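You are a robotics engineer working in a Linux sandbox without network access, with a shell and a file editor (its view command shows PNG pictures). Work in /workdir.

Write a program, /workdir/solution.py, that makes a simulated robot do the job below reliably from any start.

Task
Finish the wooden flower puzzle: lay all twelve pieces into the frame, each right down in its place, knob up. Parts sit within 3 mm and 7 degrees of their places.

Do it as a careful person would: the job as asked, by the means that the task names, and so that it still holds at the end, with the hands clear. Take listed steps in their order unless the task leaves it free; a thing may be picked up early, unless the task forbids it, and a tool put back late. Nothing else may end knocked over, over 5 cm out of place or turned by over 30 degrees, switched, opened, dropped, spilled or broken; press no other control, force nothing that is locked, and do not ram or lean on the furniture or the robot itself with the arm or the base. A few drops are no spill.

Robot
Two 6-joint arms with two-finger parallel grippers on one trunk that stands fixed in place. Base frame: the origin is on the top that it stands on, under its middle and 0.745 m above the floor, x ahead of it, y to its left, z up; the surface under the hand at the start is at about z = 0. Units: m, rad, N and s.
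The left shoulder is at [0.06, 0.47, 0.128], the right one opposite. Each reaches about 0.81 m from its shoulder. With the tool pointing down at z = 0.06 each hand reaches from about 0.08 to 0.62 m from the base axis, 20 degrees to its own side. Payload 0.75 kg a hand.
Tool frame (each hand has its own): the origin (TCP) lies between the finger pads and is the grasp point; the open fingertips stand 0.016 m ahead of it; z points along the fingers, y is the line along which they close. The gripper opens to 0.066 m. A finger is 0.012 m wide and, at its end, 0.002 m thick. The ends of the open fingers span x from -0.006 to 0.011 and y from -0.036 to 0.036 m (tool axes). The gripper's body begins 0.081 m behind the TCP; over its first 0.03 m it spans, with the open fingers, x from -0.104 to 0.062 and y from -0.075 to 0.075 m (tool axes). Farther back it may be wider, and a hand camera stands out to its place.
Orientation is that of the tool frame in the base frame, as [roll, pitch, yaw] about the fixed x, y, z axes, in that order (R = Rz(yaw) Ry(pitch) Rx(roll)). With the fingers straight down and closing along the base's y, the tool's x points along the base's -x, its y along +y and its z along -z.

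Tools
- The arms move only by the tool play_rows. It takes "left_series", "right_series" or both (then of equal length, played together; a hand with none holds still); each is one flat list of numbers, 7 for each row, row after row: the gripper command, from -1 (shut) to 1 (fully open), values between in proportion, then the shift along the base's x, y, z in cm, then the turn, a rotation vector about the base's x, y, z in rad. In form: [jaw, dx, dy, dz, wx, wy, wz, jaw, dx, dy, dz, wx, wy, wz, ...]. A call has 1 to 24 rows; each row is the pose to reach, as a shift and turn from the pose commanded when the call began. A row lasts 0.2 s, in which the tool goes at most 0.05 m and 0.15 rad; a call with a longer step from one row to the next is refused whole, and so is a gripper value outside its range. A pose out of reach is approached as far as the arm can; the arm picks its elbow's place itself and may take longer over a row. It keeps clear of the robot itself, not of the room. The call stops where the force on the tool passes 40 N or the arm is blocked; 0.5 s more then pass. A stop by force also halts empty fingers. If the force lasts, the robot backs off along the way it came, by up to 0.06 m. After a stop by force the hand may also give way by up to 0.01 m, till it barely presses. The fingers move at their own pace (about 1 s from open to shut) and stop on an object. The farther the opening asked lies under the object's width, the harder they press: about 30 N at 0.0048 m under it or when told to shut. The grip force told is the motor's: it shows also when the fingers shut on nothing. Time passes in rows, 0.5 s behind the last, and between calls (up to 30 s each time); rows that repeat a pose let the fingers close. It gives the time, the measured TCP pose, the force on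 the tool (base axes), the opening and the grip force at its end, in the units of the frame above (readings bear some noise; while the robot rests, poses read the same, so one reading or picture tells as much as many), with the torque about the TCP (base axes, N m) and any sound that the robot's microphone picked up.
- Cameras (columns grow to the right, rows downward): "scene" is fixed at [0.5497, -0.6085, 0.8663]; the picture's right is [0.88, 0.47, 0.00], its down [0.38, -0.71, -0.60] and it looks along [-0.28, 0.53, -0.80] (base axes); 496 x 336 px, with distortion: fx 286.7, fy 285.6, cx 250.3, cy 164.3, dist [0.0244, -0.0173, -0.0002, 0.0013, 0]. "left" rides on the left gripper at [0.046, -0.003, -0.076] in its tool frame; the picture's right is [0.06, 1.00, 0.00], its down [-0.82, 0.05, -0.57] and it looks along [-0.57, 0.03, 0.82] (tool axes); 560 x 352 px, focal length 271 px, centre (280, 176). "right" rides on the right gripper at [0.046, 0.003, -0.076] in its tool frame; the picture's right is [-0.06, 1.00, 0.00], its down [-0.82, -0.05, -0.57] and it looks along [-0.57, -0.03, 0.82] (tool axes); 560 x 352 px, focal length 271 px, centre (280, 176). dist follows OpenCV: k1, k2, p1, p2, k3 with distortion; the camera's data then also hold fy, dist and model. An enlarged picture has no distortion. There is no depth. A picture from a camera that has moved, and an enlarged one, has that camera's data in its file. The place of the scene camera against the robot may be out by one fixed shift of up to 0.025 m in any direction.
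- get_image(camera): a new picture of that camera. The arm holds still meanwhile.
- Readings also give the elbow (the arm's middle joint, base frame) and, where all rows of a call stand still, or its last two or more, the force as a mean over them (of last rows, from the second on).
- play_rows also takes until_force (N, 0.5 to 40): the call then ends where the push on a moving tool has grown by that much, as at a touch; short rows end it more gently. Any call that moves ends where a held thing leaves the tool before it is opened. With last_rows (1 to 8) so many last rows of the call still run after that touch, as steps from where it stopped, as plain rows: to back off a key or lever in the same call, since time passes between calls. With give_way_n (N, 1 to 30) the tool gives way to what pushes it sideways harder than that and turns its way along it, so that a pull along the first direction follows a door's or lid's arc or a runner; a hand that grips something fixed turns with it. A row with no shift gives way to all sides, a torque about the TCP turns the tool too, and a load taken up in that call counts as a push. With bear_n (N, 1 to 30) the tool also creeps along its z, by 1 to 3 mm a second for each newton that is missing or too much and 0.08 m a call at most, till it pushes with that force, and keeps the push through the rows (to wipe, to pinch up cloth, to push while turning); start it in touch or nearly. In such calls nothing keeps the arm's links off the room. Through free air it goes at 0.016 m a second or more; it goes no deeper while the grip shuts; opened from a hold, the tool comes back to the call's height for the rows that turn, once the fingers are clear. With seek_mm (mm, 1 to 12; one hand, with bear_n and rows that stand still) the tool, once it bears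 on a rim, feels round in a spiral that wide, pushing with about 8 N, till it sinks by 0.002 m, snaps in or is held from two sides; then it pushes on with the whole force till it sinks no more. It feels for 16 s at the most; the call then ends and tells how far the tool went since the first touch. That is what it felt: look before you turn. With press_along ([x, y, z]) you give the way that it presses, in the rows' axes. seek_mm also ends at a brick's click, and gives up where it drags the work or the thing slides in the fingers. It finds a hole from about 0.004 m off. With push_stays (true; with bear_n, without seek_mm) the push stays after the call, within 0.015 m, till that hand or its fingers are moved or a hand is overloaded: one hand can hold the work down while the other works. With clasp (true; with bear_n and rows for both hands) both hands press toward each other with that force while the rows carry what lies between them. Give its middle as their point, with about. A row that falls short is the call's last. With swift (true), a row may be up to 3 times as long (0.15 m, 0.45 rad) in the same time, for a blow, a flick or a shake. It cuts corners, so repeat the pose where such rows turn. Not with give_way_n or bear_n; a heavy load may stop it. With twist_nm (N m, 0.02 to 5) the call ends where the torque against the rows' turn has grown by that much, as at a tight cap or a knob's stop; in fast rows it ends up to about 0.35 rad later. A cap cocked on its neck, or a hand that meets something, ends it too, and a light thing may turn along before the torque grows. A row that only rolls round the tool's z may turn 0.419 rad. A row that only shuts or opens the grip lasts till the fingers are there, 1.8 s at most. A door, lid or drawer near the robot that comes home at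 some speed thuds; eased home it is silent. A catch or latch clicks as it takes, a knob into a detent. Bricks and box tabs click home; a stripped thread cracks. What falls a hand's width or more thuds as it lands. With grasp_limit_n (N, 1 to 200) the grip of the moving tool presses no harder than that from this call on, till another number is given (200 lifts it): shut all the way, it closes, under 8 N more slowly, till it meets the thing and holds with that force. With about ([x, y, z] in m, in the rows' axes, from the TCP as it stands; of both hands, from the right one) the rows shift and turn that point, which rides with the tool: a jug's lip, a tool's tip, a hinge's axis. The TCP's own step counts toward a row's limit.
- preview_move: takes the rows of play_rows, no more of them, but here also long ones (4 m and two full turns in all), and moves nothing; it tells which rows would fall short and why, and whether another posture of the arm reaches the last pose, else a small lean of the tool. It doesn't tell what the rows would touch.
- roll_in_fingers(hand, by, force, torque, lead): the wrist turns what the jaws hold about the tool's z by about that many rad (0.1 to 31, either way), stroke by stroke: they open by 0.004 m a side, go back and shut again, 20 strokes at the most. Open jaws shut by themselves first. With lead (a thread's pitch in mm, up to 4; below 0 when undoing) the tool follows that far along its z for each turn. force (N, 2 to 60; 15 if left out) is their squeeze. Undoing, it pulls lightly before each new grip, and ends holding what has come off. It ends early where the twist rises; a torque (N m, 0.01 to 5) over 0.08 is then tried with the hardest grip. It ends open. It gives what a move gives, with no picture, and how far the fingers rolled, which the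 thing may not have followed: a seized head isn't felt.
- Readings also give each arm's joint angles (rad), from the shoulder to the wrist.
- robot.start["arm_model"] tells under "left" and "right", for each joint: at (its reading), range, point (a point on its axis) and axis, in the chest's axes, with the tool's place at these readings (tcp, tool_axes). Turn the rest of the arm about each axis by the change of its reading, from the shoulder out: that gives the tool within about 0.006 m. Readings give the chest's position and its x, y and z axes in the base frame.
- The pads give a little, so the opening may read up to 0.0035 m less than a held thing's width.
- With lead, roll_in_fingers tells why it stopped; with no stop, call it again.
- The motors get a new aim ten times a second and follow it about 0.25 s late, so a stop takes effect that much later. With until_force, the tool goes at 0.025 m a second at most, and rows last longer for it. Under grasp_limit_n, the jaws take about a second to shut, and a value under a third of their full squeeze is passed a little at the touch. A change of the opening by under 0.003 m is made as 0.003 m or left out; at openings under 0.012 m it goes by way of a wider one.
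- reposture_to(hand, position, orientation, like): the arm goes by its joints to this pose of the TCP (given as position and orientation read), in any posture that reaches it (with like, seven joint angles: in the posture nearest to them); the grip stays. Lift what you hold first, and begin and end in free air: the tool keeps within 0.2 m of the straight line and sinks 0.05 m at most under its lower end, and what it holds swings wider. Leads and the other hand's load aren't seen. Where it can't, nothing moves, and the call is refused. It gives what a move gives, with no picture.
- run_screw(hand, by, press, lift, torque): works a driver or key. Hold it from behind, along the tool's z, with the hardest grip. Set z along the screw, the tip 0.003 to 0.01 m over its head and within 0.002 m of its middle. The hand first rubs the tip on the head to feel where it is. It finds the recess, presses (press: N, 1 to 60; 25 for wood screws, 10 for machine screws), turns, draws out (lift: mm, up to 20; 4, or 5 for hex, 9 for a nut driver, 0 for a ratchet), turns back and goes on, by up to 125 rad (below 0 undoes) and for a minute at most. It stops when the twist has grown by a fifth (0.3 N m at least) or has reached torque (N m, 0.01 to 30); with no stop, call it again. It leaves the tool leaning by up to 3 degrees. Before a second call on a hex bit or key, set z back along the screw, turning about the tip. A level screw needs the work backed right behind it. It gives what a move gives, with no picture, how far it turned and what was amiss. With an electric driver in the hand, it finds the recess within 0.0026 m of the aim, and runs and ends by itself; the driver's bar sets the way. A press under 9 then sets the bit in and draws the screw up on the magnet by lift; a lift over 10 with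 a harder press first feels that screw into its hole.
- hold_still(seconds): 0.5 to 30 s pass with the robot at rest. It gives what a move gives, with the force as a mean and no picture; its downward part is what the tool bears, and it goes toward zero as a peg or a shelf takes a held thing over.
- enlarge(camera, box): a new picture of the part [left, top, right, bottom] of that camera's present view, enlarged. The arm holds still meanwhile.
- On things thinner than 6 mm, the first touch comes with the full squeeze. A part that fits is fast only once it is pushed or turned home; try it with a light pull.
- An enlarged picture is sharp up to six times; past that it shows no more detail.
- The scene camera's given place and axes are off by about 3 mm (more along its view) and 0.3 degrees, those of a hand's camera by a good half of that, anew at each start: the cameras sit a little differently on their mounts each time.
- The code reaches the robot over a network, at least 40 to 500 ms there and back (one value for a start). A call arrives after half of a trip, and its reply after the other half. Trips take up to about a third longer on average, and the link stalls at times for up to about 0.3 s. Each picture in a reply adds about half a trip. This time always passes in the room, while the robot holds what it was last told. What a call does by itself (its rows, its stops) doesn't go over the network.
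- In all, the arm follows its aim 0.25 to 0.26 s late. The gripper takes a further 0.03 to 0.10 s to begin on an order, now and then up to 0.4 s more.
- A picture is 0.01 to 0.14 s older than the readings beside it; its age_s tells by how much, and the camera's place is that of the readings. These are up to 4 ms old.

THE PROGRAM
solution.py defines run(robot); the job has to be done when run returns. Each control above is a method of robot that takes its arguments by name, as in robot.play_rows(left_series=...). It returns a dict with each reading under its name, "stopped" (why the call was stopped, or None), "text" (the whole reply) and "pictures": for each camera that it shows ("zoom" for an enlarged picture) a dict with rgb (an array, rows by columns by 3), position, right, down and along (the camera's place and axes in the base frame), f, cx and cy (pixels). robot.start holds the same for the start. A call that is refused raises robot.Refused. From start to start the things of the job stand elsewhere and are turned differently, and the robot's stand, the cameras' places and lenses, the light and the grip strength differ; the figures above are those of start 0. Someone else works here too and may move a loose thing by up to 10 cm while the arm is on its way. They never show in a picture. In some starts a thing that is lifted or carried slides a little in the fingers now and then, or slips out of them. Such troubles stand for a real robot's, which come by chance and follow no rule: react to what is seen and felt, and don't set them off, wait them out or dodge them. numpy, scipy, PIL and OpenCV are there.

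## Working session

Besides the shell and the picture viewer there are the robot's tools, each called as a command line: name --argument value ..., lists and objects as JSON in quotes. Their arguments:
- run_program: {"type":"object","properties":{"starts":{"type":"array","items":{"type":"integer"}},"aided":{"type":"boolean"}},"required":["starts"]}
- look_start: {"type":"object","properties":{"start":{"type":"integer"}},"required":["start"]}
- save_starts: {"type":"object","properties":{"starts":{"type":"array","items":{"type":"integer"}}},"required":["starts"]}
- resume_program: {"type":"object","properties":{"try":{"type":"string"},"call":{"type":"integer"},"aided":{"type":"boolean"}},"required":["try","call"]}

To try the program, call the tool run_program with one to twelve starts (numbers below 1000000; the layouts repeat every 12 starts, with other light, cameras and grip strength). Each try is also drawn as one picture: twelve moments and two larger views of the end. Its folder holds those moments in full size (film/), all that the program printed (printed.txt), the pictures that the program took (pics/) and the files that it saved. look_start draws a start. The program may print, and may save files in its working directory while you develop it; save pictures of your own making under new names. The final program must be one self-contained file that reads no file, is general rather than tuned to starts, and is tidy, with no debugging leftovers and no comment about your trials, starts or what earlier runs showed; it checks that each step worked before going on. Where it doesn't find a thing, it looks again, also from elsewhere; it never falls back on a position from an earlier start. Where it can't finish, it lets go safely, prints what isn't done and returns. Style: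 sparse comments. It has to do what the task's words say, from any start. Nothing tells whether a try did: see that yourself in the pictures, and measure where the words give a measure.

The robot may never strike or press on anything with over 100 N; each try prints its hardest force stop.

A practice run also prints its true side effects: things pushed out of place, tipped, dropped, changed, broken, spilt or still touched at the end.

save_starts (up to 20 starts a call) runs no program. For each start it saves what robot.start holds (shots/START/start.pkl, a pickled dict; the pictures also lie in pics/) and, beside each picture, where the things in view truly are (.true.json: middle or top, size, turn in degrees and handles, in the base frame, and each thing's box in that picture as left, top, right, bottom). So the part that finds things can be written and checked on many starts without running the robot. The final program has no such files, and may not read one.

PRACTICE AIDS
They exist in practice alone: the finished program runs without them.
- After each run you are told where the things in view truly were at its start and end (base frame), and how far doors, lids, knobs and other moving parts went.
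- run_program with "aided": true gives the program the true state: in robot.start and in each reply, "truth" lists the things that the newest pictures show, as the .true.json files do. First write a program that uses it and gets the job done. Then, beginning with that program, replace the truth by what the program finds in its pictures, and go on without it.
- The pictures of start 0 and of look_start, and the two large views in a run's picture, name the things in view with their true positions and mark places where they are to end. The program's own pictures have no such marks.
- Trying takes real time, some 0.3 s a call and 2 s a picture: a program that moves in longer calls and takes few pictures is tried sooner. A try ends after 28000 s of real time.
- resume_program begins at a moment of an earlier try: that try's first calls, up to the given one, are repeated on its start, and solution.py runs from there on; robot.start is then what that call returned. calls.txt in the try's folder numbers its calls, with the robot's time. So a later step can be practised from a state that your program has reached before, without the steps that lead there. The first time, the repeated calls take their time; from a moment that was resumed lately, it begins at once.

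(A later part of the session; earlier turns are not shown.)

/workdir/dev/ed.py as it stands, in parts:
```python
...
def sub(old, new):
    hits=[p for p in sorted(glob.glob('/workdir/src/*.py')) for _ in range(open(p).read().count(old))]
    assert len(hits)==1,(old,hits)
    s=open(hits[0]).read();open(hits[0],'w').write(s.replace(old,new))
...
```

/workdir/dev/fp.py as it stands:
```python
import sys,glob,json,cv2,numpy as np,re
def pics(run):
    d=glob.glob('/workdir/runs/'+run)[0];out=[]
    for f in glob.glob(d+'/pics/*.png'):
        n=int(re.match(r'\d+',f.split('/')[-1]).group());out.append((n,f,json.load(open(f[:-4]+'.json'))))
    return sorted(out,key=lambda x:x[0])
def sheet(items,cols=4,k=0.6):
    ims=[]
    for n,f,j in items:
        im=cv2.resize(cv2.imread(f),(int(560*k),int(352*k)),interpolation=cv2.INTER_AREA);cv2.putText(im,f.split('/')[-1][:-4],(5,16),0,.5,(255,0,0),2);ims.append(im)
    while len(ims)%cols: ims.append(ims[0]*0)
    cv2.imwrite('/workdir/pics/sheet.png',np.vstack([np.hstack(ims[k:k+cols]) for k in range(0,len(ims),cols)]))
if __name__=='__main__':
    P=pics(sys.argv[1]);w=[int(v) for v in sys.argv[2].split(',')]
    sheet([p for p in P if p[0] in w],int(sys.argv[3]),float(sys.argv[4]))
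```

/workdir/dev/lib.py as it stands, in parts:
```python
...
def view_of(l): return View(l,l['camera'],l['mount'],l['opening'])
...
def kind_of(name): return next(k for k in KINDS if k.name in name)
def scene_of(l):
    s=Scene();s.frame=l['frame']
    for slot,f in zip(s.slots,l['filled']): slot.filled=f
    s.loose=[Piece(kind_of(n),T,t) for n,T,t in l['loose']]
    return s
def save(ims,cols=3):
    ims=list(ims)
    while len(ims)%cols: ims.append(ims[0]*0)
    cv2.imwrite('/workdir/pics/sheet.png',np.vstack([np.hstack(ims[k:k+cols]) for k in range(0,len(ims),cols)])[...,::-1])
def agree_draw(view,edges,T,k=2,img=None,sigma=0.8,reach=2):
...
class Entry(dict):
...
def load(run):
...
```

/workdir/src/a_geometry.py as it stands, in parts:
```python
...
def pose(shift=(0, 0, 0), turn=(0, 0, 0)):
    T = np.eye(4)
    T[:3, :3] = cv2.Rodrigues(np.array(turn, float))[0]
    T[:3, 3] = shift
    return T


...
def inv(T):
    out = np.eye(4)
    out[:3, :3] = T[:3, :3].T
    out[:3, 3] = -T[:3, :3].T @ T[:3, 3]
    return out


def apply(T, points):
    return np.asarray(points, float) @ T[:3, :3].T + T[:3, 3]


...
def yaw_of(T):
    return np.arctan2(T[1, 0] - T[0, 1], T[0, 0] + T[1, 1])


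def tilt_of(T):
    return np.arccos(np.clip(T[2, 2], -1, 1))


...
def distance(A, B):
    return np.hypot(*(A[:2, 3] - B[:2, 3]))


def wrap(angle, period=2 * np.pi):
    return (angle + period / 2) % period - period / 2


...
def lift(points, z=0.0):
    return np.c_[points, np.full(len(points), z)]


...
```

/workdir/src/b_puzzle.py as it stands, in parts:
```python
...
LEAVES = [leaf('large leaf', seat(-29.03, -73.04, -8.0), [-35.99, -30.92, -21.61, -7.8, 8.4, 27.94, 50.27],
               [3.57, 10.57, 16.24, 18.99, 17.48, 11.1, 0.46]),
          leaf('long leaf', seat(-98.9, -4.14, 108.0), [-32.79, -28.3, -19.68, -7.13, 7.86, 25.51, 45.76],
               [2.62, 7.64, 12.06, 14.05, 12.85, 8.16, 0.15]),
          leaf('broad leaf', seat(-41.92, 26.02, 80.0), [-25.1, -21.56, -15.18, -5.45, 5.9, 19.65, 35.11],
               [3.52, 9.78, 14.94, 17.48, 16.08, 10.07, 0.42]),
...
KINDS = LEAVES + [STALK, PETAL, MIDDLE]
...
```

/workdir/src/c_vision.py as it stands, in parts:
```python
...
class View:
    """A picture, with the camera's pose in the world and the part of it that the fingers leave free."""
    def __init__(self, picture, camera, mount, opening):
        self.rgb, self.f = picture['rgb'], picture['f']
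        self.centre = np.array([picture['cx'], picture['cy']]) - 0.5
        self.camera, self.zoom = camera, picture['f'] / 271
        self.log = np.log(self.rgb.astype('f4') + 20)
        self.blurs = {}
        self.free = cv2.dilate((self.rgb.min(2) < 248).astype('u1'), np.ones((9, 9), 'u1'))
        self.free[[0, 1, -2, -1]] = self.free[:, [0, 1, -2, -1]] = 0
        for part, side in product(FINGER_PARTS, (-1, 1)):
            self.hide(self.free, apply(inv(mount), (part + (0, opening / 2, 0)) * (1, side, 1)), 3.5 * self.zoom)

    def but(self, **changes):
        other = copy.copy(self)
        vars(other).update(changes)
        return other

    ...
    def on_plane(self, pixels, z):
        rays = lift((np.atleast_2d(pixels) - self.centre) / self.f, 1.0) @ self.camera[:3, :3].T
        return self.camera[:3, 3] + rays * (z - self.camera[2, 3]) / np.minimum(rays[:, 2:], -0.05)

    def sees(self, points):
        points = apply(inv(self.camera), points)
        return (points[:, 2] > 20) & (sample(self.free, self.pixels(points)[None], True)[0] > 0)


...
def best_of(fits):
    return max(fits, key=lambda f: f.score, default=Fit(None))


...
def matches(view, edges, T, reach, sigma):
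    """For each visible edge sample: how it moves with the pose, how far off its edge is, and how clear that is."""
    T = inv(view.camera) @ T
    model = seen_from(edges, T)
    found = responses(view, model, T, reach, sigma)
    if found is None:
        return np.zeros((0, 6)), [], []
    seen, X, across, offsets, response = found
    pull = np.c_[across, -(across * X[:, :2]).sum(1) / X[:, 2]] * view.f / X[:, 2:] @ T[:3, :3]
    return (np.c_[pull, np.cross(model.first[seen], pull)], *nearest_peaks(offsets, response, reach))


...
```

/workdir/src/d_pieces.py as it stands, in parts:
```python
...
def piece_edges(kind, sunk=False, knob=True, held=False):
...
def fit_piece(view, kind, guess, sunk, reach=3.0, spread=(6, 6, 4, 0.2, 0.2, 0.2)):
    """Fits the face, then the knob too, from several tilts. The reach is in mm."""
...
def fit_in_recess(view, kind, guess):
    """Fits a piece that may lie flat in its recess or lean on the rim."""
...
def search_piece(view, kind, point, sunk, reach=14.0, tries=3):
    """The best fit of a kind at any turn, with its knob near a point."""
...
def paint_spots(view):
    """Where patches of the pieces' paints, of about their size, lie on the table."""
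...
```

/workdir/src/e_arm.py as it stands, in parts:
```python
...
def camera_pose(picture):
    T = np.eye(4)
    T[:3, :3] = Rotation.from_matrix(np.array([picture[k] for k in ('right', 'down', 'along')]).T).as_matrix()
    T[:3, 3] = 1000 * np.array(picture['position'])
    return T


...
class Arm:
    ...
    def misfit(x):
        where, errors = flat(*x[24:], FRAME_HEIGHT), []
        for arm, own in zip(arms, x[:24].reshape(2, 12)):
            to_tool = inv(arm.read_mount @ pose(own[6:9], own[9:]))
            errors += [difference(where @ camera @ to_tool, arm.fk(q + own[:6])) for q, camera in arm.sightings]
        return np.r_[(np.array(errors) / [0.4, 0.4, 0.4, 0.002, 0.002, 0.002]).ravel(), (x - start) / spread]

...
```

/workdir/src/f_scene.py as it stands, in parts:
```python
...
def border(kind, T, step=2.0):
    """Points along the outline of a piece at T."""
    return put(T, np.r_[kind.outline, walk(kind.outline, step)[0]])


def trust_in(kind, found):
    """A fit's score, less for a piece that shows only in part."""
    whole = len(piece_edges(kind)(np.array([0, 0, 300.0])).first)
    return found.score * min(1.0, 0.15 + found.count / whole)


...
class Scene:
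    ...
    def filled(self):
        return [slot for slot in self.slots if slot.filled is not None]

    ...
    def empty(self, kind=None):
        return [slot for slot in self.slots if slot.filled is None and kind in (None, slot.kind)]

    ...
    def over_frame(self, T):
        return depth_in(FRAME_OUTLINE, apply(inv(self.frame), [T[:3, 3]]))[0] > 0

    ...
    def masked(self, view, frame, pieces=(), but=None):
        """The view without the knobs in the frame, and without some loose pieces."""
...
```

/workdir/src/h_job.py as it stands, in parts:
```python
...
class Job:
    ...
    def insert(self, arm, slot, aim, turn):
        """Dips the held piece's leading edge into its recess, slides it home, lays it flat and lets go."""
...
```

View /workdir/pics/sheet.png

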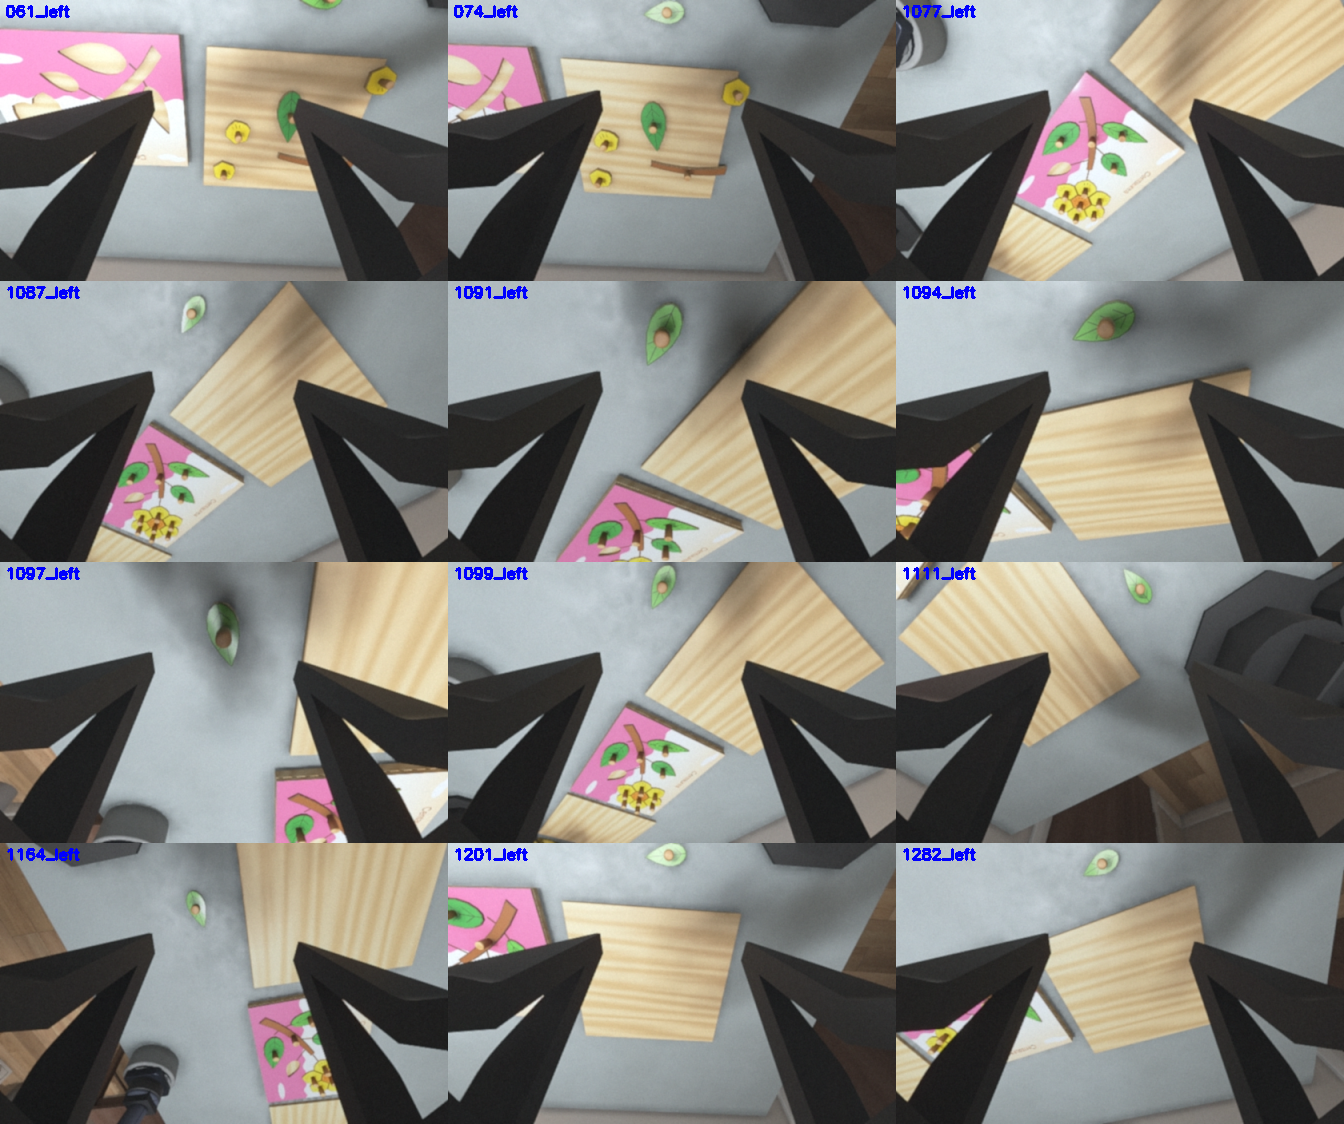

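```bash
cd /workdir && python dev/fp.py 029_start107 1091,1092,1094,1095,1097,1099 2 1.1; cat > dev/gl.py <<'EOF'
import sys;sys.path.insert(0,'dev')
from lib import *
import fp
def mk(item,opening=66):
    n,f,j=item
    j=dict(j);j['rgb']=cv2.imread(f)[...,::-1].copy()
    mount=np.eye(4);mount[:3,:3]=Rotation.from_matrix(np.array([[0.06,1,0],[-0.82,0.05,-0.57],[-0.57,0.03,0.82]]).T).as_matrix();mount[:3,3]=(46,-3,-76)
    return View(j,camera_pose(j),mount,opening)
if __name__=='__main__':
    P={p[0]:p for p in fp.pics('029_start107')}
    k=kind_of('small leaf')
    for n in (74,1087,1091,1094,1097,1099,1111,1164,1201,1282):
        v=mk(P[n]);sp=[(a,b) for a,b in paint_spots(v) if a=='green' and b[0]<230 and b[1]>200]
        print(n,sp)
        for a,b in sp:
            for kk in LEAVES:
                f=search_piece(v,kk,b,False,25,2);print('   ',kk.name,round(f.score,2),f.count,f.T is not None and (f.T[:3,3],np.degrees(yaw_of(f.T)),tilt_of(f.T)))
    for n in (1092,1095):
        v=mk(P[n]);b=v.on_plane(np.array([280,176.]),10)[0]
        f=search_piece(v,k,b,False,25,2);print(n,v.zoom,round(f.score,2),f.count,f.T is not None and (f.T[:3,3],np.degrees(yaw_of(f.T)),tilt_of(f.T)))
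EOF
python dev/gl.py
```

```text
74 [('green', array([163.57, 312.29,  15.  ]))]
    large leaf 0.0 0 False
    long leaf 0.0 0 False
    broad leaf 0.0 0 False
    small leaf 0.1 95 (array([162.74, 302.41,  14.99]), np.float64(-86.89280064128764), np.float64(0.03776673359226348))
1087 [('green', array([163.64, 303.9 ,  15.  ]))]
    large leaf 0.0 0 False
    long leaf 0.08 129 (array([155.8 , 292.41,  16.19]), np.float64(-102.11618198943751), np.float64(0.03950316943287019))
    broad leaf 0.12 119 (array([155.16, 299.82,  14.45]), np.float64(65.59706019068493), np.float64(0.25185735753431215))
    small leaf 0.15 93 (array([161.1 , 303.68,  15.06]), np.float64(-87.01428136440751), np.float64(0.026854647320407356))
1091 [('green', array([162.5 , 297.91,  15.  ]))]
    large leaf 0.07 140 (array([174.02, 286.06,  13.56]), np.float64(-66.10298622972688), np.float64(0.1101786408528065))
    long leaf 0.09 112 (array([163.75, 312.26,  14.82]), np.float64(-91.44914746641929), np.float64(0.05343167797801926))
    broad leaf 0.06 116 (array([155.64, 292.87,  15.13]), np.float64(68.68507597812454), np.float64(0.02155120308874769))
    small leaf 0.31 91 (array([162.52, 298.05,  12.85]), np.float64(-88.5506533448831), np.float64(0.0570845671658252))
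1094 [('green', array([160.13, 298.96,  15.  ]))]
    large leaf 0.1 126 (array([160.45, 322.71,  15.69]), np.float64(-89.61967915473825), np.float64(0.08682557085419829))
    long leaf 0.08 128 (array([161.21, 312.16,  14.64]), np.float64(-89.15755683941293), np.float64(0.07683291327928016))
    broad leaf 0.14 112 (array([161.4 , 306.67,  12.52]), np.float64(-93.37694592878212), np.float64(0.4997392181891546))
    small leaf 0.38 93 (array([161.98, 298.37,   9.74]), np.float64(-88.49033235788318), np.float64(0.030441750814088293))
1097 []
1099 [('green', array([163.74, 298.95,  15.  ]))]
    large leaf 0.0 0 False
    long leaf 0.16 93 (array([163.07, 314.41,  15.74]), np.float64(-88.29753801212925), np.float64(0.07394969543558963))
    broad leaf 0.16 105 (array([159.03, 300.12,  14.79]), np.float64(-85.62475254193168), np.float64(0.1780233915246394))
    small leaf 0.27 94 (array([163.45, 301.  ,  19.1 ]), np.float64(-88.82299265565756), np.float64(0.06733804242910134))
1111 [('green', array([162.96, 304.05,  15.  ]))]
    large leaf 0.0 0 False
    long leaf 0.13 96 (array([159.14, 289.57,  15.3 ]), np.float64(-100.65093663039028), np.float64(0.03714597763741983))
    broad leaf 0.09 112 (array([163.08, 293.15,  15.45]), np.float64(91.12173870317604), np.float64(0.10089529331105301))
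    small leaf 0.25 96 (array([163.11, 300.55,  17.53]), np.float64(-88.6440132834063), np.float64(0.0374681432241992))
1164 [('green', array([157.87, 314.63,  15.  ]))]
    large leaf 0.0 0 False
    long leaf 0.13 131 (array([165.62, 293.88,  15.26]), np.float64(-73.97087928238113), np.float64(0.05092544455602358))
    broad leaf 0.14 118 (array([165.  , 299.47,  15.03]), np.float64(113.50351198407188), np.float64(0.19980226703710408))
    small leaf 0.18 92 (array([161.2 , 303.69,  16.4 ]), np.float64(-90.2133453135782), np.float64(0.09499642659588158))
1201 [('green', array([163.76, 312.43,  15.  ]))]
    large leaf 0.0 0 False
    long leaf 0.0 0 False
    broad leaf 0.0 0 False
    small leaf 0.1 94 (array([163.32, 302.03,  14.88]), np.float64(-87.78202240903778), np.float64(0.06632651048312813))
1282 [('green', array([162.86, 295.62,  15.  ]))]
    large leaf 0.0 0 False
    long leaf 0.08 114 (array([160.28, 316.56,  15.05]), np.float64(-88.0407250832124), np.float64(0.1511615872378411))
    broad leaf 0.09 108 (array([160.79, 307.77,  14.43]), np.float64(-88.87009783738863), np.float64(0.047244560660937886))
    small leaf 0.13 95 (array([161.92, 302.3 ,  15.14]), np.float64(-88.79422575897856), np.float64(0.02813096224153702))
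1092 3.418081180811808 0.24 90 (array([162.35, 299.29,  15.31]), np.float64(-88.37768422588981), np.float64(0.04144177655342999))
1095 4.822509225092252 0.41 89 (array([162.4 , 298.11,   8.01]), np.float64(-88.54632622176108), np.float64(0.00814309664963197))
```

View /workdir/pics/sheet.png

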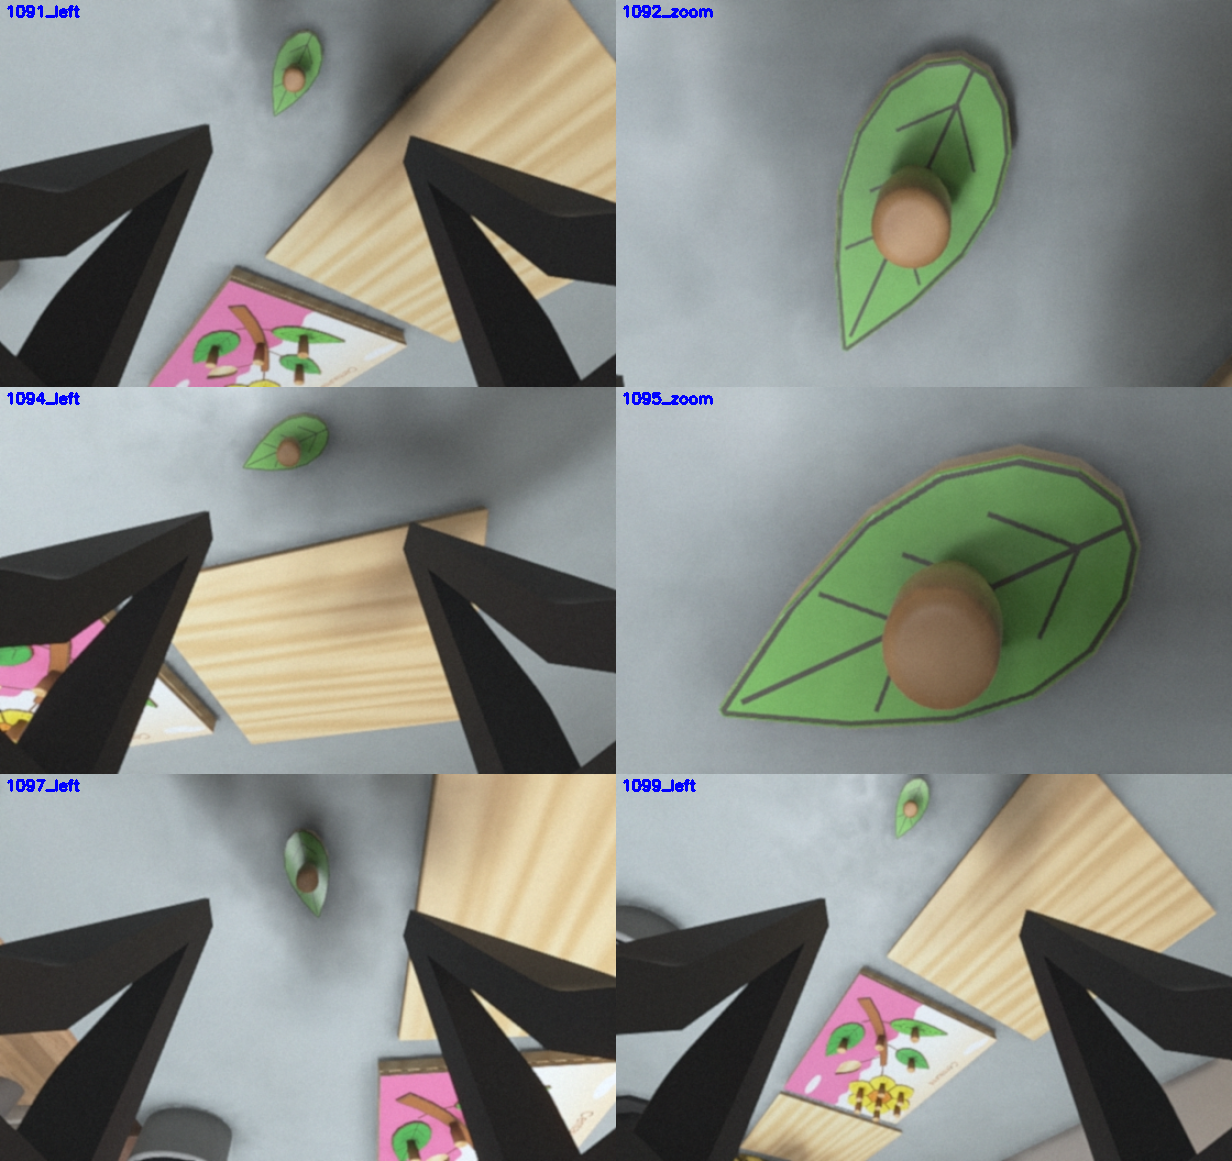

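```bash
cd /workdir && ls runs | tr '\n' ' '; ls dev; python - <<'EOF'
import sys;sys.path.insert(0,'/workdir/dev')
from lib import *
import collections
L=load('028_start18')
print(collections.Counter((l['tag'],l['f']>272) for l in L))
l=next(l for l in L if l['tag']=='inspect');print(l['truth'][:3])
print(json.load(open(glob.glob('/workdir/shots/0/pics/*right*.true.json')[0]))[:3] if glob.glob('/workdir/shots/0/pics/*right*.true.json') else None)
EOF
ls shots | tr '\n' ' '
```

```text
002_start1 003_start0 004_start11 004_start8 005_start11 006_start0 006_start11 007_start11 007_start3 008_start11 008_start3 009_start0 010_start0 010_start1 010_start3 010_start4 011_start4 011_start7 012_start0 013_start0 013_start5 014_start0 015_start0 016_start0 017_start0 017_start1 018_start0 019_start0 019_start4 020_start4 021_start4 022_start4 023_start0 023_start1 024_start0 024_start1 025_start10 025_start2 025_start3 025_start4 025_start5 025_start9 026_start3 026_start5 026_start6 027_start4 027_start7 027_start8 027_start9 028_start12 028_start13 028_start14 028_start15 028_start17 028_start18 028_start22 028_start23 029_start100 029_start101 029_start102 029_start103 029_start104 029_start105 029_start106 029_start107 029_start108 029_start109 029_start110 029_start111 base0.py
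build.sh
cal0.pkl
cal11.pkl
checks.pkl
dk.py
ds.py
e1.py
e2.py
e3.py
e4.py
ed.py
evchecks.py
evheld.py
exp_prev.py
final.sh
fingers.pkl
fp.py
geo1.pkl
geo1.py
geo2.pkl
geo2.py
geo3.py
gl.py
held.pkl
hooks.py
kin0.py
lib.py
mkchecks.py
mkheld.py
mos.py
p1.py
p2.py
p3.py
plot.py
reach.py
sheet.py
slips.py
sm.py
t1.py
t10.py
t11.py
t12.py
t13.py
t14.py
t15.py
t16.py
t17.py
t18.py
t19.py
t2.py
t20.py
t21.py
t22.py
t23.py
t24.py
t25.py
t26.py
t3.py
t4.py
t5.py
t6.pkl
t6.py
t7.pkl
t7.py
t8.pkl
t8.py
t9.py
tpl_green.pkl
tpl_orange.pkl
tpl_yellow.pkl
v0.py
v1.py
v10.py
v11.py
v2.py
v3.py
v4.py
v5.py
v6.py
v7.py
v8.py
v9.py
x_arc.py
x_collect.py
x_down.py
x_head.py
x_ins1.py
x_ins2.py
x_loop.py
x_raw.py
x_rep.py
x_rub.py
x_side.py
x_stalk.py
x_stiff.py
x_tiny.py
Counter({('look_at', False): 40, ('check', True): 33, ('pick', True): 28, ('measure_held', True): 26, ('line_up', True): 26, ('inspect', True): 14, ('hover', False): 13, ('survey', False): 12, ('sight_frame', False): 10, ('search_frame', False): 3})
[{'name': 'puzzle frame', 'centre': [0.342, -0.009, 0.009], 'size': [0.28, 0.21, 0.018], 'yaw': -7.0, 'tilt': 0, 'foot_top_z': [0.0, 0.018]}, {'name': 'yellow petal piece', 'centre': [0.46, 0.182, 0.022], 'size': [0.041, 0.042, 0.027], 'yaw': -24.0, 'tilt': 0, 'foot_top_z': [0.008, 0.035]}, {'name': 'yellow petal piece', 'centre': [0.384, 0.237, 0.022], 'size': [0.041, 0.042, 0.027], 'yaw': -177.0, 'tilt': 0, 'foot_top_z': [0.008, 0.035]}]
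0 1 10 11 2 3 4 5 6 7 8 9 Traceback (most recent call last):
  File "<stdin>", line 7, in <module>
KeyError: slice(None, 3, None)
```

```bash
cd /workdir && cp -r src backup/src_f && cat dev/ed.py && cat > dev/mkloose.py <<'EOF'
import sys;sys.path.insert(0,'/workdir/dev')
from lib import *
D=[]
for run in sorted(glob.glob('/workdir/runs/02[578]_*')):
    L=load(run.split('/')[-1])
    for i,l in enumerate(L):
        if l['truth'] is None or l['frame'] is None: continue
        nxt=L[i+1]['tag'] if i+1<len(L) else ''
        tag=l['tag']
        if tag=='look_at' and nxt=='inspect': tag='close'
        if tag in('survey','close','inspect','pick'):
            e=dict(l);e['tag']=tag;e['run']=run.split('/')[-1];e['i']=i;D.append(e)
pickle.dump(D,open('/workdir/dev/loose.pkl','wb'));print(len(D))
import collections;print(collections.Counter(d['tag'] for d in D))
EOF
python dev/mkloose.py; ls -la dev/loose.pkl
```

```text
import glob
def sub(old, new):
    hits=[p for p in sorted(glob.glob('/workdir/src/*.py')) for _ in range(open(p).read().count(old))]
    assert len(hits)==1,(old,hits)
    s=open(hits[0]).read();open(hits[0],'w').write(s.replace(old,new))
def between(a, b, new):
    """replaces from the start of a up to (not including) b; b=None: to the end"""
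    hits=[p for p in sorted(glob.glob('/workdir/src/*.py')) for _ in range(open(p).read().count(a))]
    assert len(hits)==1,(a,hits)
    s=open(hits[0]).read();i=s.index(a);j=len(s) if b is None else s.index(b,i+1)
    open(hits[0],'w').write(s[:i]+new+s[j:])
2375
Counter({'pick': 949, 'inspect': 822, 'survey': 426, 'close': 178})
-rw-r--r-- 1 agent agent 605151936 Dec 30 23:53 dev/loose.pkl
```

```bash
cd /workdir && python - <<'EOF'
import sys;sys.path.insert(0,'dev')
from ed import *
sub("""        self.camera, self.zoom = camera, picture['f'] / 271
""","""        self.camera, self.zoom, self.gain = camera, picture['f'] / 271, 1.0
""")
sub("""    seen, X, across, offsets, response = found
    pull =""","""    seen, X, across, offsets, response = found
    response *= np.clip(0.9 / max(np.quantile(response.max(1), 0.6), 0.01), 1, view.gain)
    pull =""")
EOF
cat > dev/evloose.py <<'EOF'
import sys;sys.path.insert(0,'/workdir/dev')
from lib import *
import gl,fp
from multiprocessing import Pool
cv2.setNumThreads(1)
D=[Entry(d) for d in pickle.load(open('/workdir/dev/loose.pkl','rb')) if d['tag']==sys.argv[1]][::int(sys.argv[2])]
def one(l):
    v=view_of(l);s=scene_of(l);out=[]
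    T=[t for t in l['truth'] if t['name'].endswith('piece')]
    for paint,point in paint_spots(v):
        if s.over_frame(pose(point)) or np.linalg.norm(point-v.camera[:3,3])>520: continue
        near=[t for t in T if np.hypot(*(np.array(t['centre'][:2])*1e3-point[:2]))<35 and kind_of(t['name']).paint==paint]
        for g in (1,2,3):
            w=v.but(gain=g)
            fits=[(k,search_piece(w,k,point,False,0.6*k.radius,2)) for k in KINDS if k.paint==paint]
            tk=kind_of(near[0]['name']) if near else None
            good=[trust_in(k,f) for k,f in fits if k is tk and f.T is not None and abs(wrap(yaw_of(f.T)-np.radians(near[0]['yaw']),2*np.pi/k.symmetry))<0.3]
            bad=[trust_in(k,f) for k,f in fits if k is not tk]
            out.append((l['run'],l['i'],g,tk and tk.name,good[0] if good else 0,max(bad,default=0),paint))
    return out
with Pool(2) as p: R=sum(p.map(one,D,4),[])
pickle.dump(R,open('/workdir/dev/evloose_'+sys.argv[1]+'.pkl','wb'))
for g in (1,2,3):
    t=np.array([r[4] for r in R if r[2]==g and r[3]]);w=np.array([r[5] for r in R if r[2]==g and r[3] and r[6]=='green']);f=np.array([r[5] for r in R if r[2]==g and not r[3]])
    print(g,'true',len(t),np.percentile(t,[2,5,10,25,50,90]),'wrong kind',len(w),np.percentile(w,[50,90,98,100]),'phantom',len(f),np.percentile(f,[50,90,98,100]) if len(f) else None)
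EOF
export OMP_NUM_THREADS=1 OPENBLAS_NUM_THREADS=1; time python dev/evloose.py close 1; time python dev/evloose.py survey 2
```

```text
1 true 303 [0.   0.   0.25 0.39 0.51 0.73] wrong kind 65 [0.3  0.41 0.55 0.61] phantom 159 [0.23 0.41 0.61 0.77]
2 true 303 [0.   0.   0.28 0.42 0.55 0.73] wrong kind 65 [0.33 0.41 0.55 0.61] phantom 159 [0.27 0.42 0.61 0.77]
3 true 303 [0.   0.   0.28 0.42 0.55 0.73] wrong kind 65 [0.34 0.41 0.55 0.61] phantom 159 [0.29 0.41 0.61 0.77]
1 true 376 [0.   0.27 0.35 0.48 0.55 0.67] wrong kind 105 [0.34 0.46 0.51 0.59] phantom 155 [0.17 0.4  0.73 0.8 ]
2 true 376 [0.   0.28 0.35 0.48 0.56 0.67] wrong kind 105 [0.35 0.46 0.51 0.59] phantom 155 [0.24 0.4  0.73 0.8 ]
3 true 376 [0.   0.28 0.35 0.48 0.56 0.67] wrong kind 105 [0.35 0.46 0.51 0.59] phantom 155 [0.26 0.4  0.73 0.8 ]
real	2m2.330s
user	3m55.143s
sys	0m0.931s

real	2m11.772s
user	4m10.243s
sys	0m1.031s
```

```bash
cd /workdir && cat > dev/gl2.py <<'EOF'
import sys;sys.path.insert(0,'dev')
from gl import *
P={p[0]:p for p in fp.pics('029_start107')}
k=kind_of('small leaf')
for n in (74,1087,1091,1092,1094,1095,1097,1099,1111,1164,1201,1282):
    v=mk(P[n]);b=np.array([162,299,15.])
    for g in (1,2,3,5):
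        w=v.but(gain=g)
        fs=[search_piece(w,kk,b,False,25,2) for kk in LEAVES];f=fs[-1]
        print(n,g,[round(float(x.score),2) for x in fs],f.count,f.T is not None and (f.T[:3,3],round(np.degrees(yaw_of(f.T))),round(tilt_of(f.T),2)))
EOF
python dev/gl2.py
```

```text
74 1 [0.0, 0.0, 0.0, 0.1] 95 (array([162.72, 302.42,  15.06]), -87, np.float64(0.03))
74 2 [0.0, 0.0, 0.0, 0.17] 94 (array([161.74, 302.16,  16.71]), -88, np.float64(0.2))
74 3 [0.0, 0.0, 0.0, 0.32] 90 (array([161.98, 301.45,  27.17]), -89, np.float64(0.23))
74 5 [0.0, 0.0, 0.0, 0.39] 89 (array([161.99, 301.44,  29.26]), -89, np.float64(0.23))
1087 1 [0.0, 0.12, 0.13, 0.15] 93 (array([161.12, 303.68,  15.  ]), -87, np.float64(0.04))
1087 2 [0.0, 0.2, 0.19, 0.28] 86 (array([161.85, 304.81,  16.46]), -90, np.float64(0.38))
1087 3 [0.0, 0.28, 0.28, 0.34] 90 (array([161.42, 304.28,  24.03]), -89, np.float64(0.24))
1087 5 [0.0, 0.29, 0.28, 0.33] 92 (array([161.09, 303.73,  21.82]), -87, np.float64(0.23))
1091 1 [0.07, 0.09, 0.08, 0.31] 91 (array([162.52, 298.1 ,  12.91]), -89, np.float64(0.06))
1091 2 [0.13, 0.16, 0.19, 0.53] 91 (array([162.53, 298.04,  12.72]), -89, np.float64(0.06))
1091 3 [0.18, 0.25, 0.25, 0.53] 91 (array([162.53, 298.06,  12.79]), -89, np.float64(0.05))
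1091 5 [0.22, 0.28, 0.3, 0.53] 91 (array([162.53, 298.06,  12.79]), -89, np.float64(0.05))
1092 1 [0.1, 0.2, 0.11, 0.25] 90 (array([162.35, 299.31,  15.38]), -88, np.float64(0.04))
1092 2 [0.15, 0.3, 0.18, 0.34] 90 (array([162.36, 299.26,  15.25]), -88, np.float64(0.04))
1092 3 [0.17, 0.3, 0.22, 0.34] 90 (array([162.36, 299.26,  15.25]), -88, np.float64(0.04))
1092 5 [0.18, 0.3, 0.25, 0.34] 90 (array([162.36, 299.26,  15.25]), -88, np.float64(0.04))
1094 1 [0.1, 0.08, 0.14, 0.38] 93 (array([161.96, 298.39,   9.79]), -88, np.float64(0.03))
1094 2 [0.18, 0.26, 0.25, 0.61] 93 (array([161.96, 298.38,   9.85]), -88, np.float64(0.03))
1094 3 [0.23, 0.32, 0.3, 0.61] 93 (array([161.96, 298.38,   9.85]), -88, np.float64(0.03))
1094 5 [0.27, 0.31, 0.3, 0.61] 93 (array([161.96, 298.38,   9.85]), -88, np.float64(0.03))
1095 1 [0.12, 0.17, 0.13, 0.41] 89 (array([162.4 , 298.12,   8.03]), -89, np.float64(0.01))
1095 2 [0.18, 0.26, 0.19, 0.48] 89 (array([162.41, 298.11,   8.  ]), -89, np.float64(0.01))
1095 3 [0.24, 0.28, 0.21, 0.48] 89 (array([162.41, 298.11,   8.  ]), -89, np.float64(0.01))
1095 5 [0.24, 0.29, 0.24, 0.48] 89 (array([162.41, 298.11,   8.  ]), -89, np.float64(0.01))
1097 1 [0.09, 0.1, 0.07, 0.19] 88 (array([162.  , 296.77,  13.72]), -86, np.float64(0.07))
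1097 2 [0.14, 0.18, 0.12, 0.34] 86 (array([162.26, 297.87,  18.04]), -89, np.float64(0.23))
1097 3 [0.18, 0.23, 0.16, 0.42] 86 (array([162.37, 298.14,  19.17]), -89, np.float64(0.25))
1097 5 [0.25, 0.29, 0.23, 0.42] 86 (array([162.37, 298.14,  19.17]), -89, np.float64(0.25))
1099 1 [0.0, 0.17, 0.16, 0.27] 95 (array([163.43, 301.05,  19.31]), -89, np.float64(0.07))
1099 2 [0.0, 0.3, 0.28, 0.47] 95 (array([163.35, 301.19,  20.61]), -89, np.float64(0.06))
1099 3 [0.0, 0.34, 0.3, 0.5] 95 (array([163.36, 301.17,  20.62]), -89, np.float64(0.06))
1099 5 [0.0, 0.34, 0.31, 0.5] 95 (array([163.36, 301.17,  20.62]), -89, np.float64(0.06))
1111 1 [0.0, 0.13, 0.09, 0.25] 96 (array([163.13, 300.53,  17.6 ]), -89, np.float64(0.04))
1111 2 [0.0, 0.25, 0.16, 0.44] 97 (array([163.31, 299.86,  21.65]), -88, np.float64(0.04))
1111 3 [0.0, 0.33, 0.2, 0.43] 97 (array([163.33, 299.9 ,  21.15]), -88, np.float64(0.04))
1111 5 [0.0, 0.33, 0.24, 0.43] 97 (array([163.33, 299.9 ,  21.15]), -88, np.float64(0.04))
1164 1 [0.0, 0.13, 0.13, 0.19] 92 (array([161.16, 303.69,  16.44]), -90, np.float64(0.1))
1164 2 [0.0, 0.22, 0.23, 0.38] 92 (array([162.79, 304.12,  24.45]), -89, np.float64(0.1))
1164 3 [0.0, 0.27, 0.28, 0.45] 92 (array([162.92, 304.22,  25.33]), -89, np.float64(0.1))
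1164 5 [0.0, 0.3, 0.3, 0.45] 92 (array([162.92, 304.22,  25.33]), -89, np.float64(0.1))
1201 1 [0.0, 0.0, 0.0, 0.1] 93 (array([163.29, 302.04,  14.83]), -88, np.float64(0.06))
1201 2 [0.0, 0.0, 0.0, 0.19] 93 (array([163.33, 301.98,  15.12]), -87, np.float64(0.14))
1201 3 [0.0, 0.0, 0.0, 0.36] 87 (array([162.75, 300.97,  28.64]), -89, np.float64(0.2))
1201 5 [0.0, 0.0, 0.0, 0.41] 87 (array([162.6 , 300.82,  30.6 ]), -89, np.float64(0.21))
1282 1 [0.0, 0.08, 0.09, 0.13] 95 (array([161.94, 302.31,  15.12]), -89, np.float64(0.03))
1282 2 [0.0, 0.16, 0.16, 0.28] 92 (array([161.48, 302.35,  24.91]), -90, np.float64(0.26))
1282 3 [0.0, 0.22, 0.26, 0.41] 89 (array([161.39, 302.4 ,  27.58]), -90, np.float64(0.25))
1282 5 [0.0, 0.26, 0.28, 0.42] 91 (array([161.35, 302.45,  27.82]), -89, np.float64(0.25))
```

```bash
cd /workdir && cat > dev/gl3.py <<'EOF'
import sys;sys.path.insert(0,'dev')
from gl import *
P={p[0]:p for p in fp.pics('029_start107')}
k=kind_of('small leaf');ims=[]
for n in (1091,1092,1094,1095,1097):
    v=mk(P[n]);b=np.array([162,299,15.])
    for g in (1,3):
        w=v.but(gain=g)
        for z in (15,7):
            f=search_piece(w,k,np.array([162,299,z]),False,25,2)
            print(n,g,z,round(float(f.score),2),f.count,f.T is not None and (f.T[:3,3],round(np.degrees(yaw_of(f.T))),round(tilt_of(f.T),2)))
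            if n==1092 and g==3: ims.append(agree_draw(w,piece_edges(k),f.T,3)[:,500:1300])
save(ims,2)
EOF
python dev/gl3.py
```

```text
1091 1 15 0.31 91 (array([162.52, 298.1 ,  12.91]), -89, np.float64(0.06))
1091 1 7 0.31 91 (array([162.56, 297.96,  12.49]), -89, np.float64(0.06))
1091 3 15 0.53 91 (array([162.53, 298.06,  12.79]), -89, np.float64(0.05))
1091 3 7 0.53 91 (array([162.55, 297.99,  12.55]), -89, np.float64(0.06))
1092 1 15 0.25 90 (array([162.35, 299.31,  15.38]), -88, np.float64(0.04))
1092 1 7 0.24 90 (array([162.35, 299.3 ,  15.35]), -88, np.float64(0.04))
1092 3 15 0.34 90 (array([162.36, 299.26,  15.25]), -88, np.float64(0.04))
1092 3 7 0.5 90 (array([162.99, 296.71,   8.34]), -89, np.float64(0.02))
1094 1 15 0.38 93 (array([161.96, 298.39,   9.79]), -88, np.float64(0.03))
1094 1 7 0.37 93 (array([162.04, 298.31,   9.42]), -89, np.float64(0.03))
1094 3 15 0.61 93 (array([161.96, 298.38,   9.85]), -88, np.float64(0.03))
1094 3 7 0.59 93 (array([162.06, 298.32,   9.35]), -89, np.float64(0.03))
1095 1 15 0.41 89 (array([162.4 , 298.12,   8.03]), -89, np.float64(0.01))
1095 1 7 0.41 89 (array([162.4 , 298.11,   8.02]), -89, np.float64(0.01))
1095 3 15 0.48 89 (array([162.41, 298.11,   8.  ]), -89, np.float64(0.01))
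1095 3 7 0.47 89 (array([162.41, 298.11,   8.01]), -89, np.float64(0.01))
1097 1 15 0.19 88 (array([162.  , 296.77,  13.72]), -86, np.float64(0.07))
1097 1 7 0.19 93 (array([161.82, 295.75,   9.94]), -86, np.float64(0.12))
1097 3 15 0.42 86 (array([162.37, 298.14,  19.17]), -89, np.float64(0.25))
1097 3 7 0.41 86 (array([162.2 , 297.63,  17.19]), -88, np.float64(0.21))
```

View /workdir/pics/sheet.png

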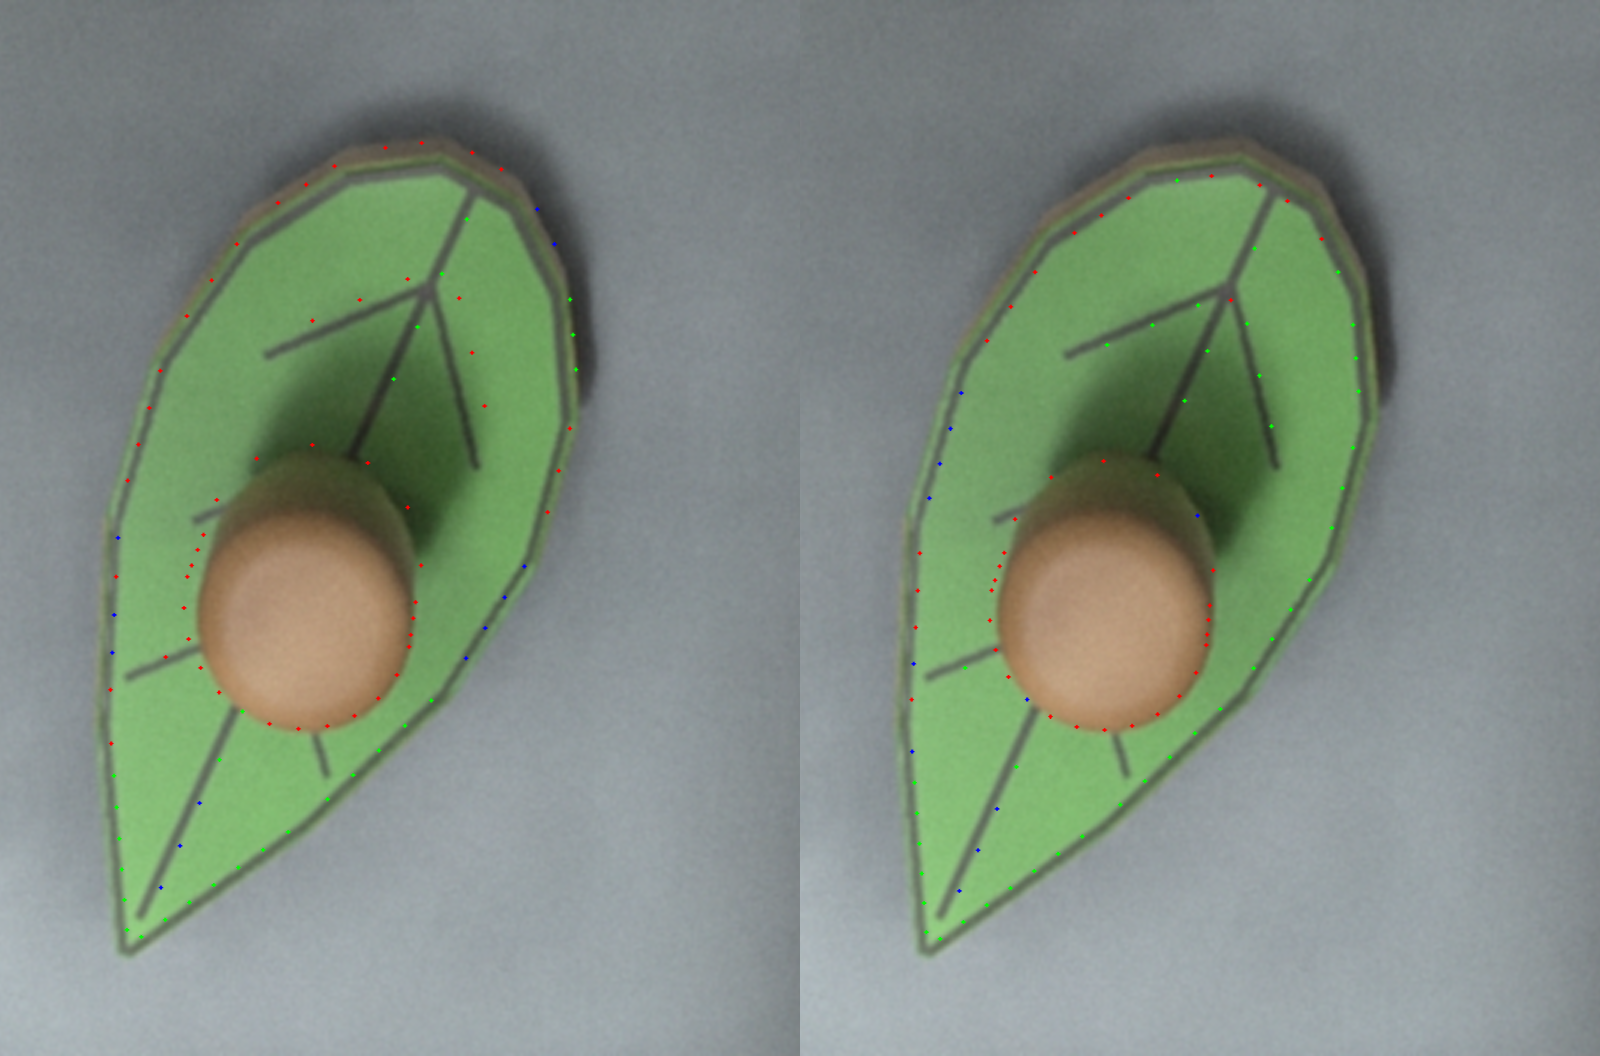

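```bash
cd /workdir && cat dev/evchecks.py | head -40; cat > dev/evempty.py <<'EOF'
import sys;sys.path.insert(0,'/workdir/dev')
from lib import *
from multiprocessing import Pool
cv2.setNumThreads(1)
def one(run):
    L=load(run);out=[];n=0
    for i,l in enumerate(L):
        if l['frame'] is None or l['tag'] not in('look_at','check','line_up'): continue
        if l['tag']=='check':
            s=scene_of(l);v=view_of(l)
            ctr=v.on_plane(np.array([280,176.]),20)[0]
            sl=min(s.filled(),key=lambda x:distance(s.frame@x.filled,pose(ctr)))
            if i%2: continue
            w=s.masked(v,s.frame,but=sl).but(camera=inv(s.frame)@v.camera)
            fs=[fit_in_recess(w.but(gain=g),sl.kind,sl.filled) for g in(1,2,3)]
            out.append(('check',run,i,sl.kind.name,[f.score for f in fs],[sl.misfit(f.T) if f.T is not None else 9 for f in fs]))
            continue
        if i%3: continue
        s=scene_of(l);v=view_of(l)
        for sl in s.empty():
            T=s.frame@sl.place
            if v.sees(apply(T,lift(border(sl.kind,np.eye(4))))).mean()<0.8: continue
            if any(distance(p.T,T)<50 for p in s.loose) or l['load'] and distance(l['tool'],T)<60: continue
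            fs=[best_of([fit_piece(v.but(gain=g),sl.kind,T,True),fit_in_recess(v.but(gain=g),sl.kind,T)]) for g in(1,2,3)]
            out.append(('empty'+'z'*(v.zoom>1.1),run,i,sl.kind.name,[f.score for f in fs],None))
    return out
runs=[r.split('/')[-1] for r in sorted(glob.glob('/workdir/runs/028_*'))]
with Pool(2) as p: R=sum(p.map(one,runs,1),[])
pickle.dump(R,open('/workdir/dev/evempty.pkl','wb'))
for tag in('check','empty','emptyz'):
    a=np.array([r[4] for r in R if r[0]==tag]);print(tag,len(a));print(np.percentile(a,[0,2,10,50,90,98,100],axis=0).T)
m=np.array([r[5] for r in R if r[0]=='check']);print('misfit');print(np.percentile(m,[10,50,90,95,98],axis=0).T)
EOF
export OMP_NUM_THREADS=1 OPENBLAS_NUM_THREADS=1; time python dev/evempty.py
```

```text
import sys;sys.path.insert(0,'dev')
from lib import *
D=pickle.load(open(sys.argv[1],'rb'))
from collections import defaultdict
res=defaultdict(list)
for run,i,s,l,t in D:
    if len(sys.argv)>2 and not any(w in t['name'] for w in sys.argv[2].split(',')): continue
    l=Entry(l);sc=scene_of(l);slot=sc.slots[s];sc.loose=[]
    v=sc.masked(view_of(l),sc.frame,but=slot);v=v.but(camera=inv(sc.frame)@v.camera)
    seated=t['centre'][2]<0.0275 and t['tilt']<1
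    f=fit_in_recess(v,slot.kind,slot.filled)
    m=slot.misfit(f.T) if f.T is not None else 9
    off=twist(inv(slot.place)@f.T)*K if f.T is not None else np.zeros(6)
    vis=v.sees(apply(slot.filled,lift(border(slot.kind,np.eye(4))))).mean()
    res[slot.kind.name,seated].append((f.score,m,off[2],np.hypot(*off[:2])))
    if seated!=(m<1) or (not seated and m<2) or (seated and f.score<0.4): print(run,i,s,'seated' if seated else 'OUT',t['centre'][2],t['tilt'],round(f.score,2),f.count,round(vis,2),round(m,2),off.round(1))
for k,r in sorted(res.items()):
    r=np.array(r);print(k,len(r),'score',r[:,0].mean().round(2),r[:,0].min().round(2),'misfit',np.percentile(r[:,1],[0,50,90,100]),'z',np.percentile(r[:,2],[0,50,100]),'xy',np.percentile(r[:,3],[50,100]))
check 151
[[0.09 0.12 0.46 0.65 0.72 0.74 0.78]
 [0.14 0.19 0.49 0.65 0.72 0.74 0.78]
 [0.2  0.23 0.49 0.65 0.72 0.74 0.78]]
empty 155
[[0.01 0.02 0.05 0.2  0.36 0.48 0.61]
 [0.02 0.03 0.1  0.27 0.41 0.48 0.61]
 [0.02 0.03 0.12 0.3  0.42 0.48 0.61]]
emptyz 5
[[0.08 0.09 0.1  0.13 0.22 0.25 0.26]
 [0.15 0.15 0.16 0.2  0.3  0.32 0.33]
 [0.19 0.19 0.2  0.24 0.31 0.33 0.33]]
misfit
[[0.13 0.3  0.97 1.84 3.37]
 [0.13 0.3  0.93 2.81 3.98]
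 [0.13 0.3  0.93 2.84 3.87]]
real	0m58.373s
user	1m47.918s
sys	0m1.222s
```

```bash
cd /workdir && python - <<'EOF'
import sys;sys.path.insert(0,'/workdir/dev')
from fp import *
for run in('029_start105','029_start104'):
    P=pics(run)
    hi=[i for i,(n,f,j) in enumerate(P) if 'zoom' not in f and 0.27<j['position'][2]<0.312 and n>80]
    print(run,[(P[i][0],np.round(P[i][2]['position'],2).tolist()) for i in hi])
    if run.endswith('105'): items=[]
    for i in hi: items+=P[i-3:i+1]
sheet(items,4,0.65)
EOF
```

```text
029_start105 [(278, [0.31, 0.07, 0.28]), (290, [0.31, 0.07, 0.29])]
029_start104 [(489, [0.36, 0.26, 0.29])]
```

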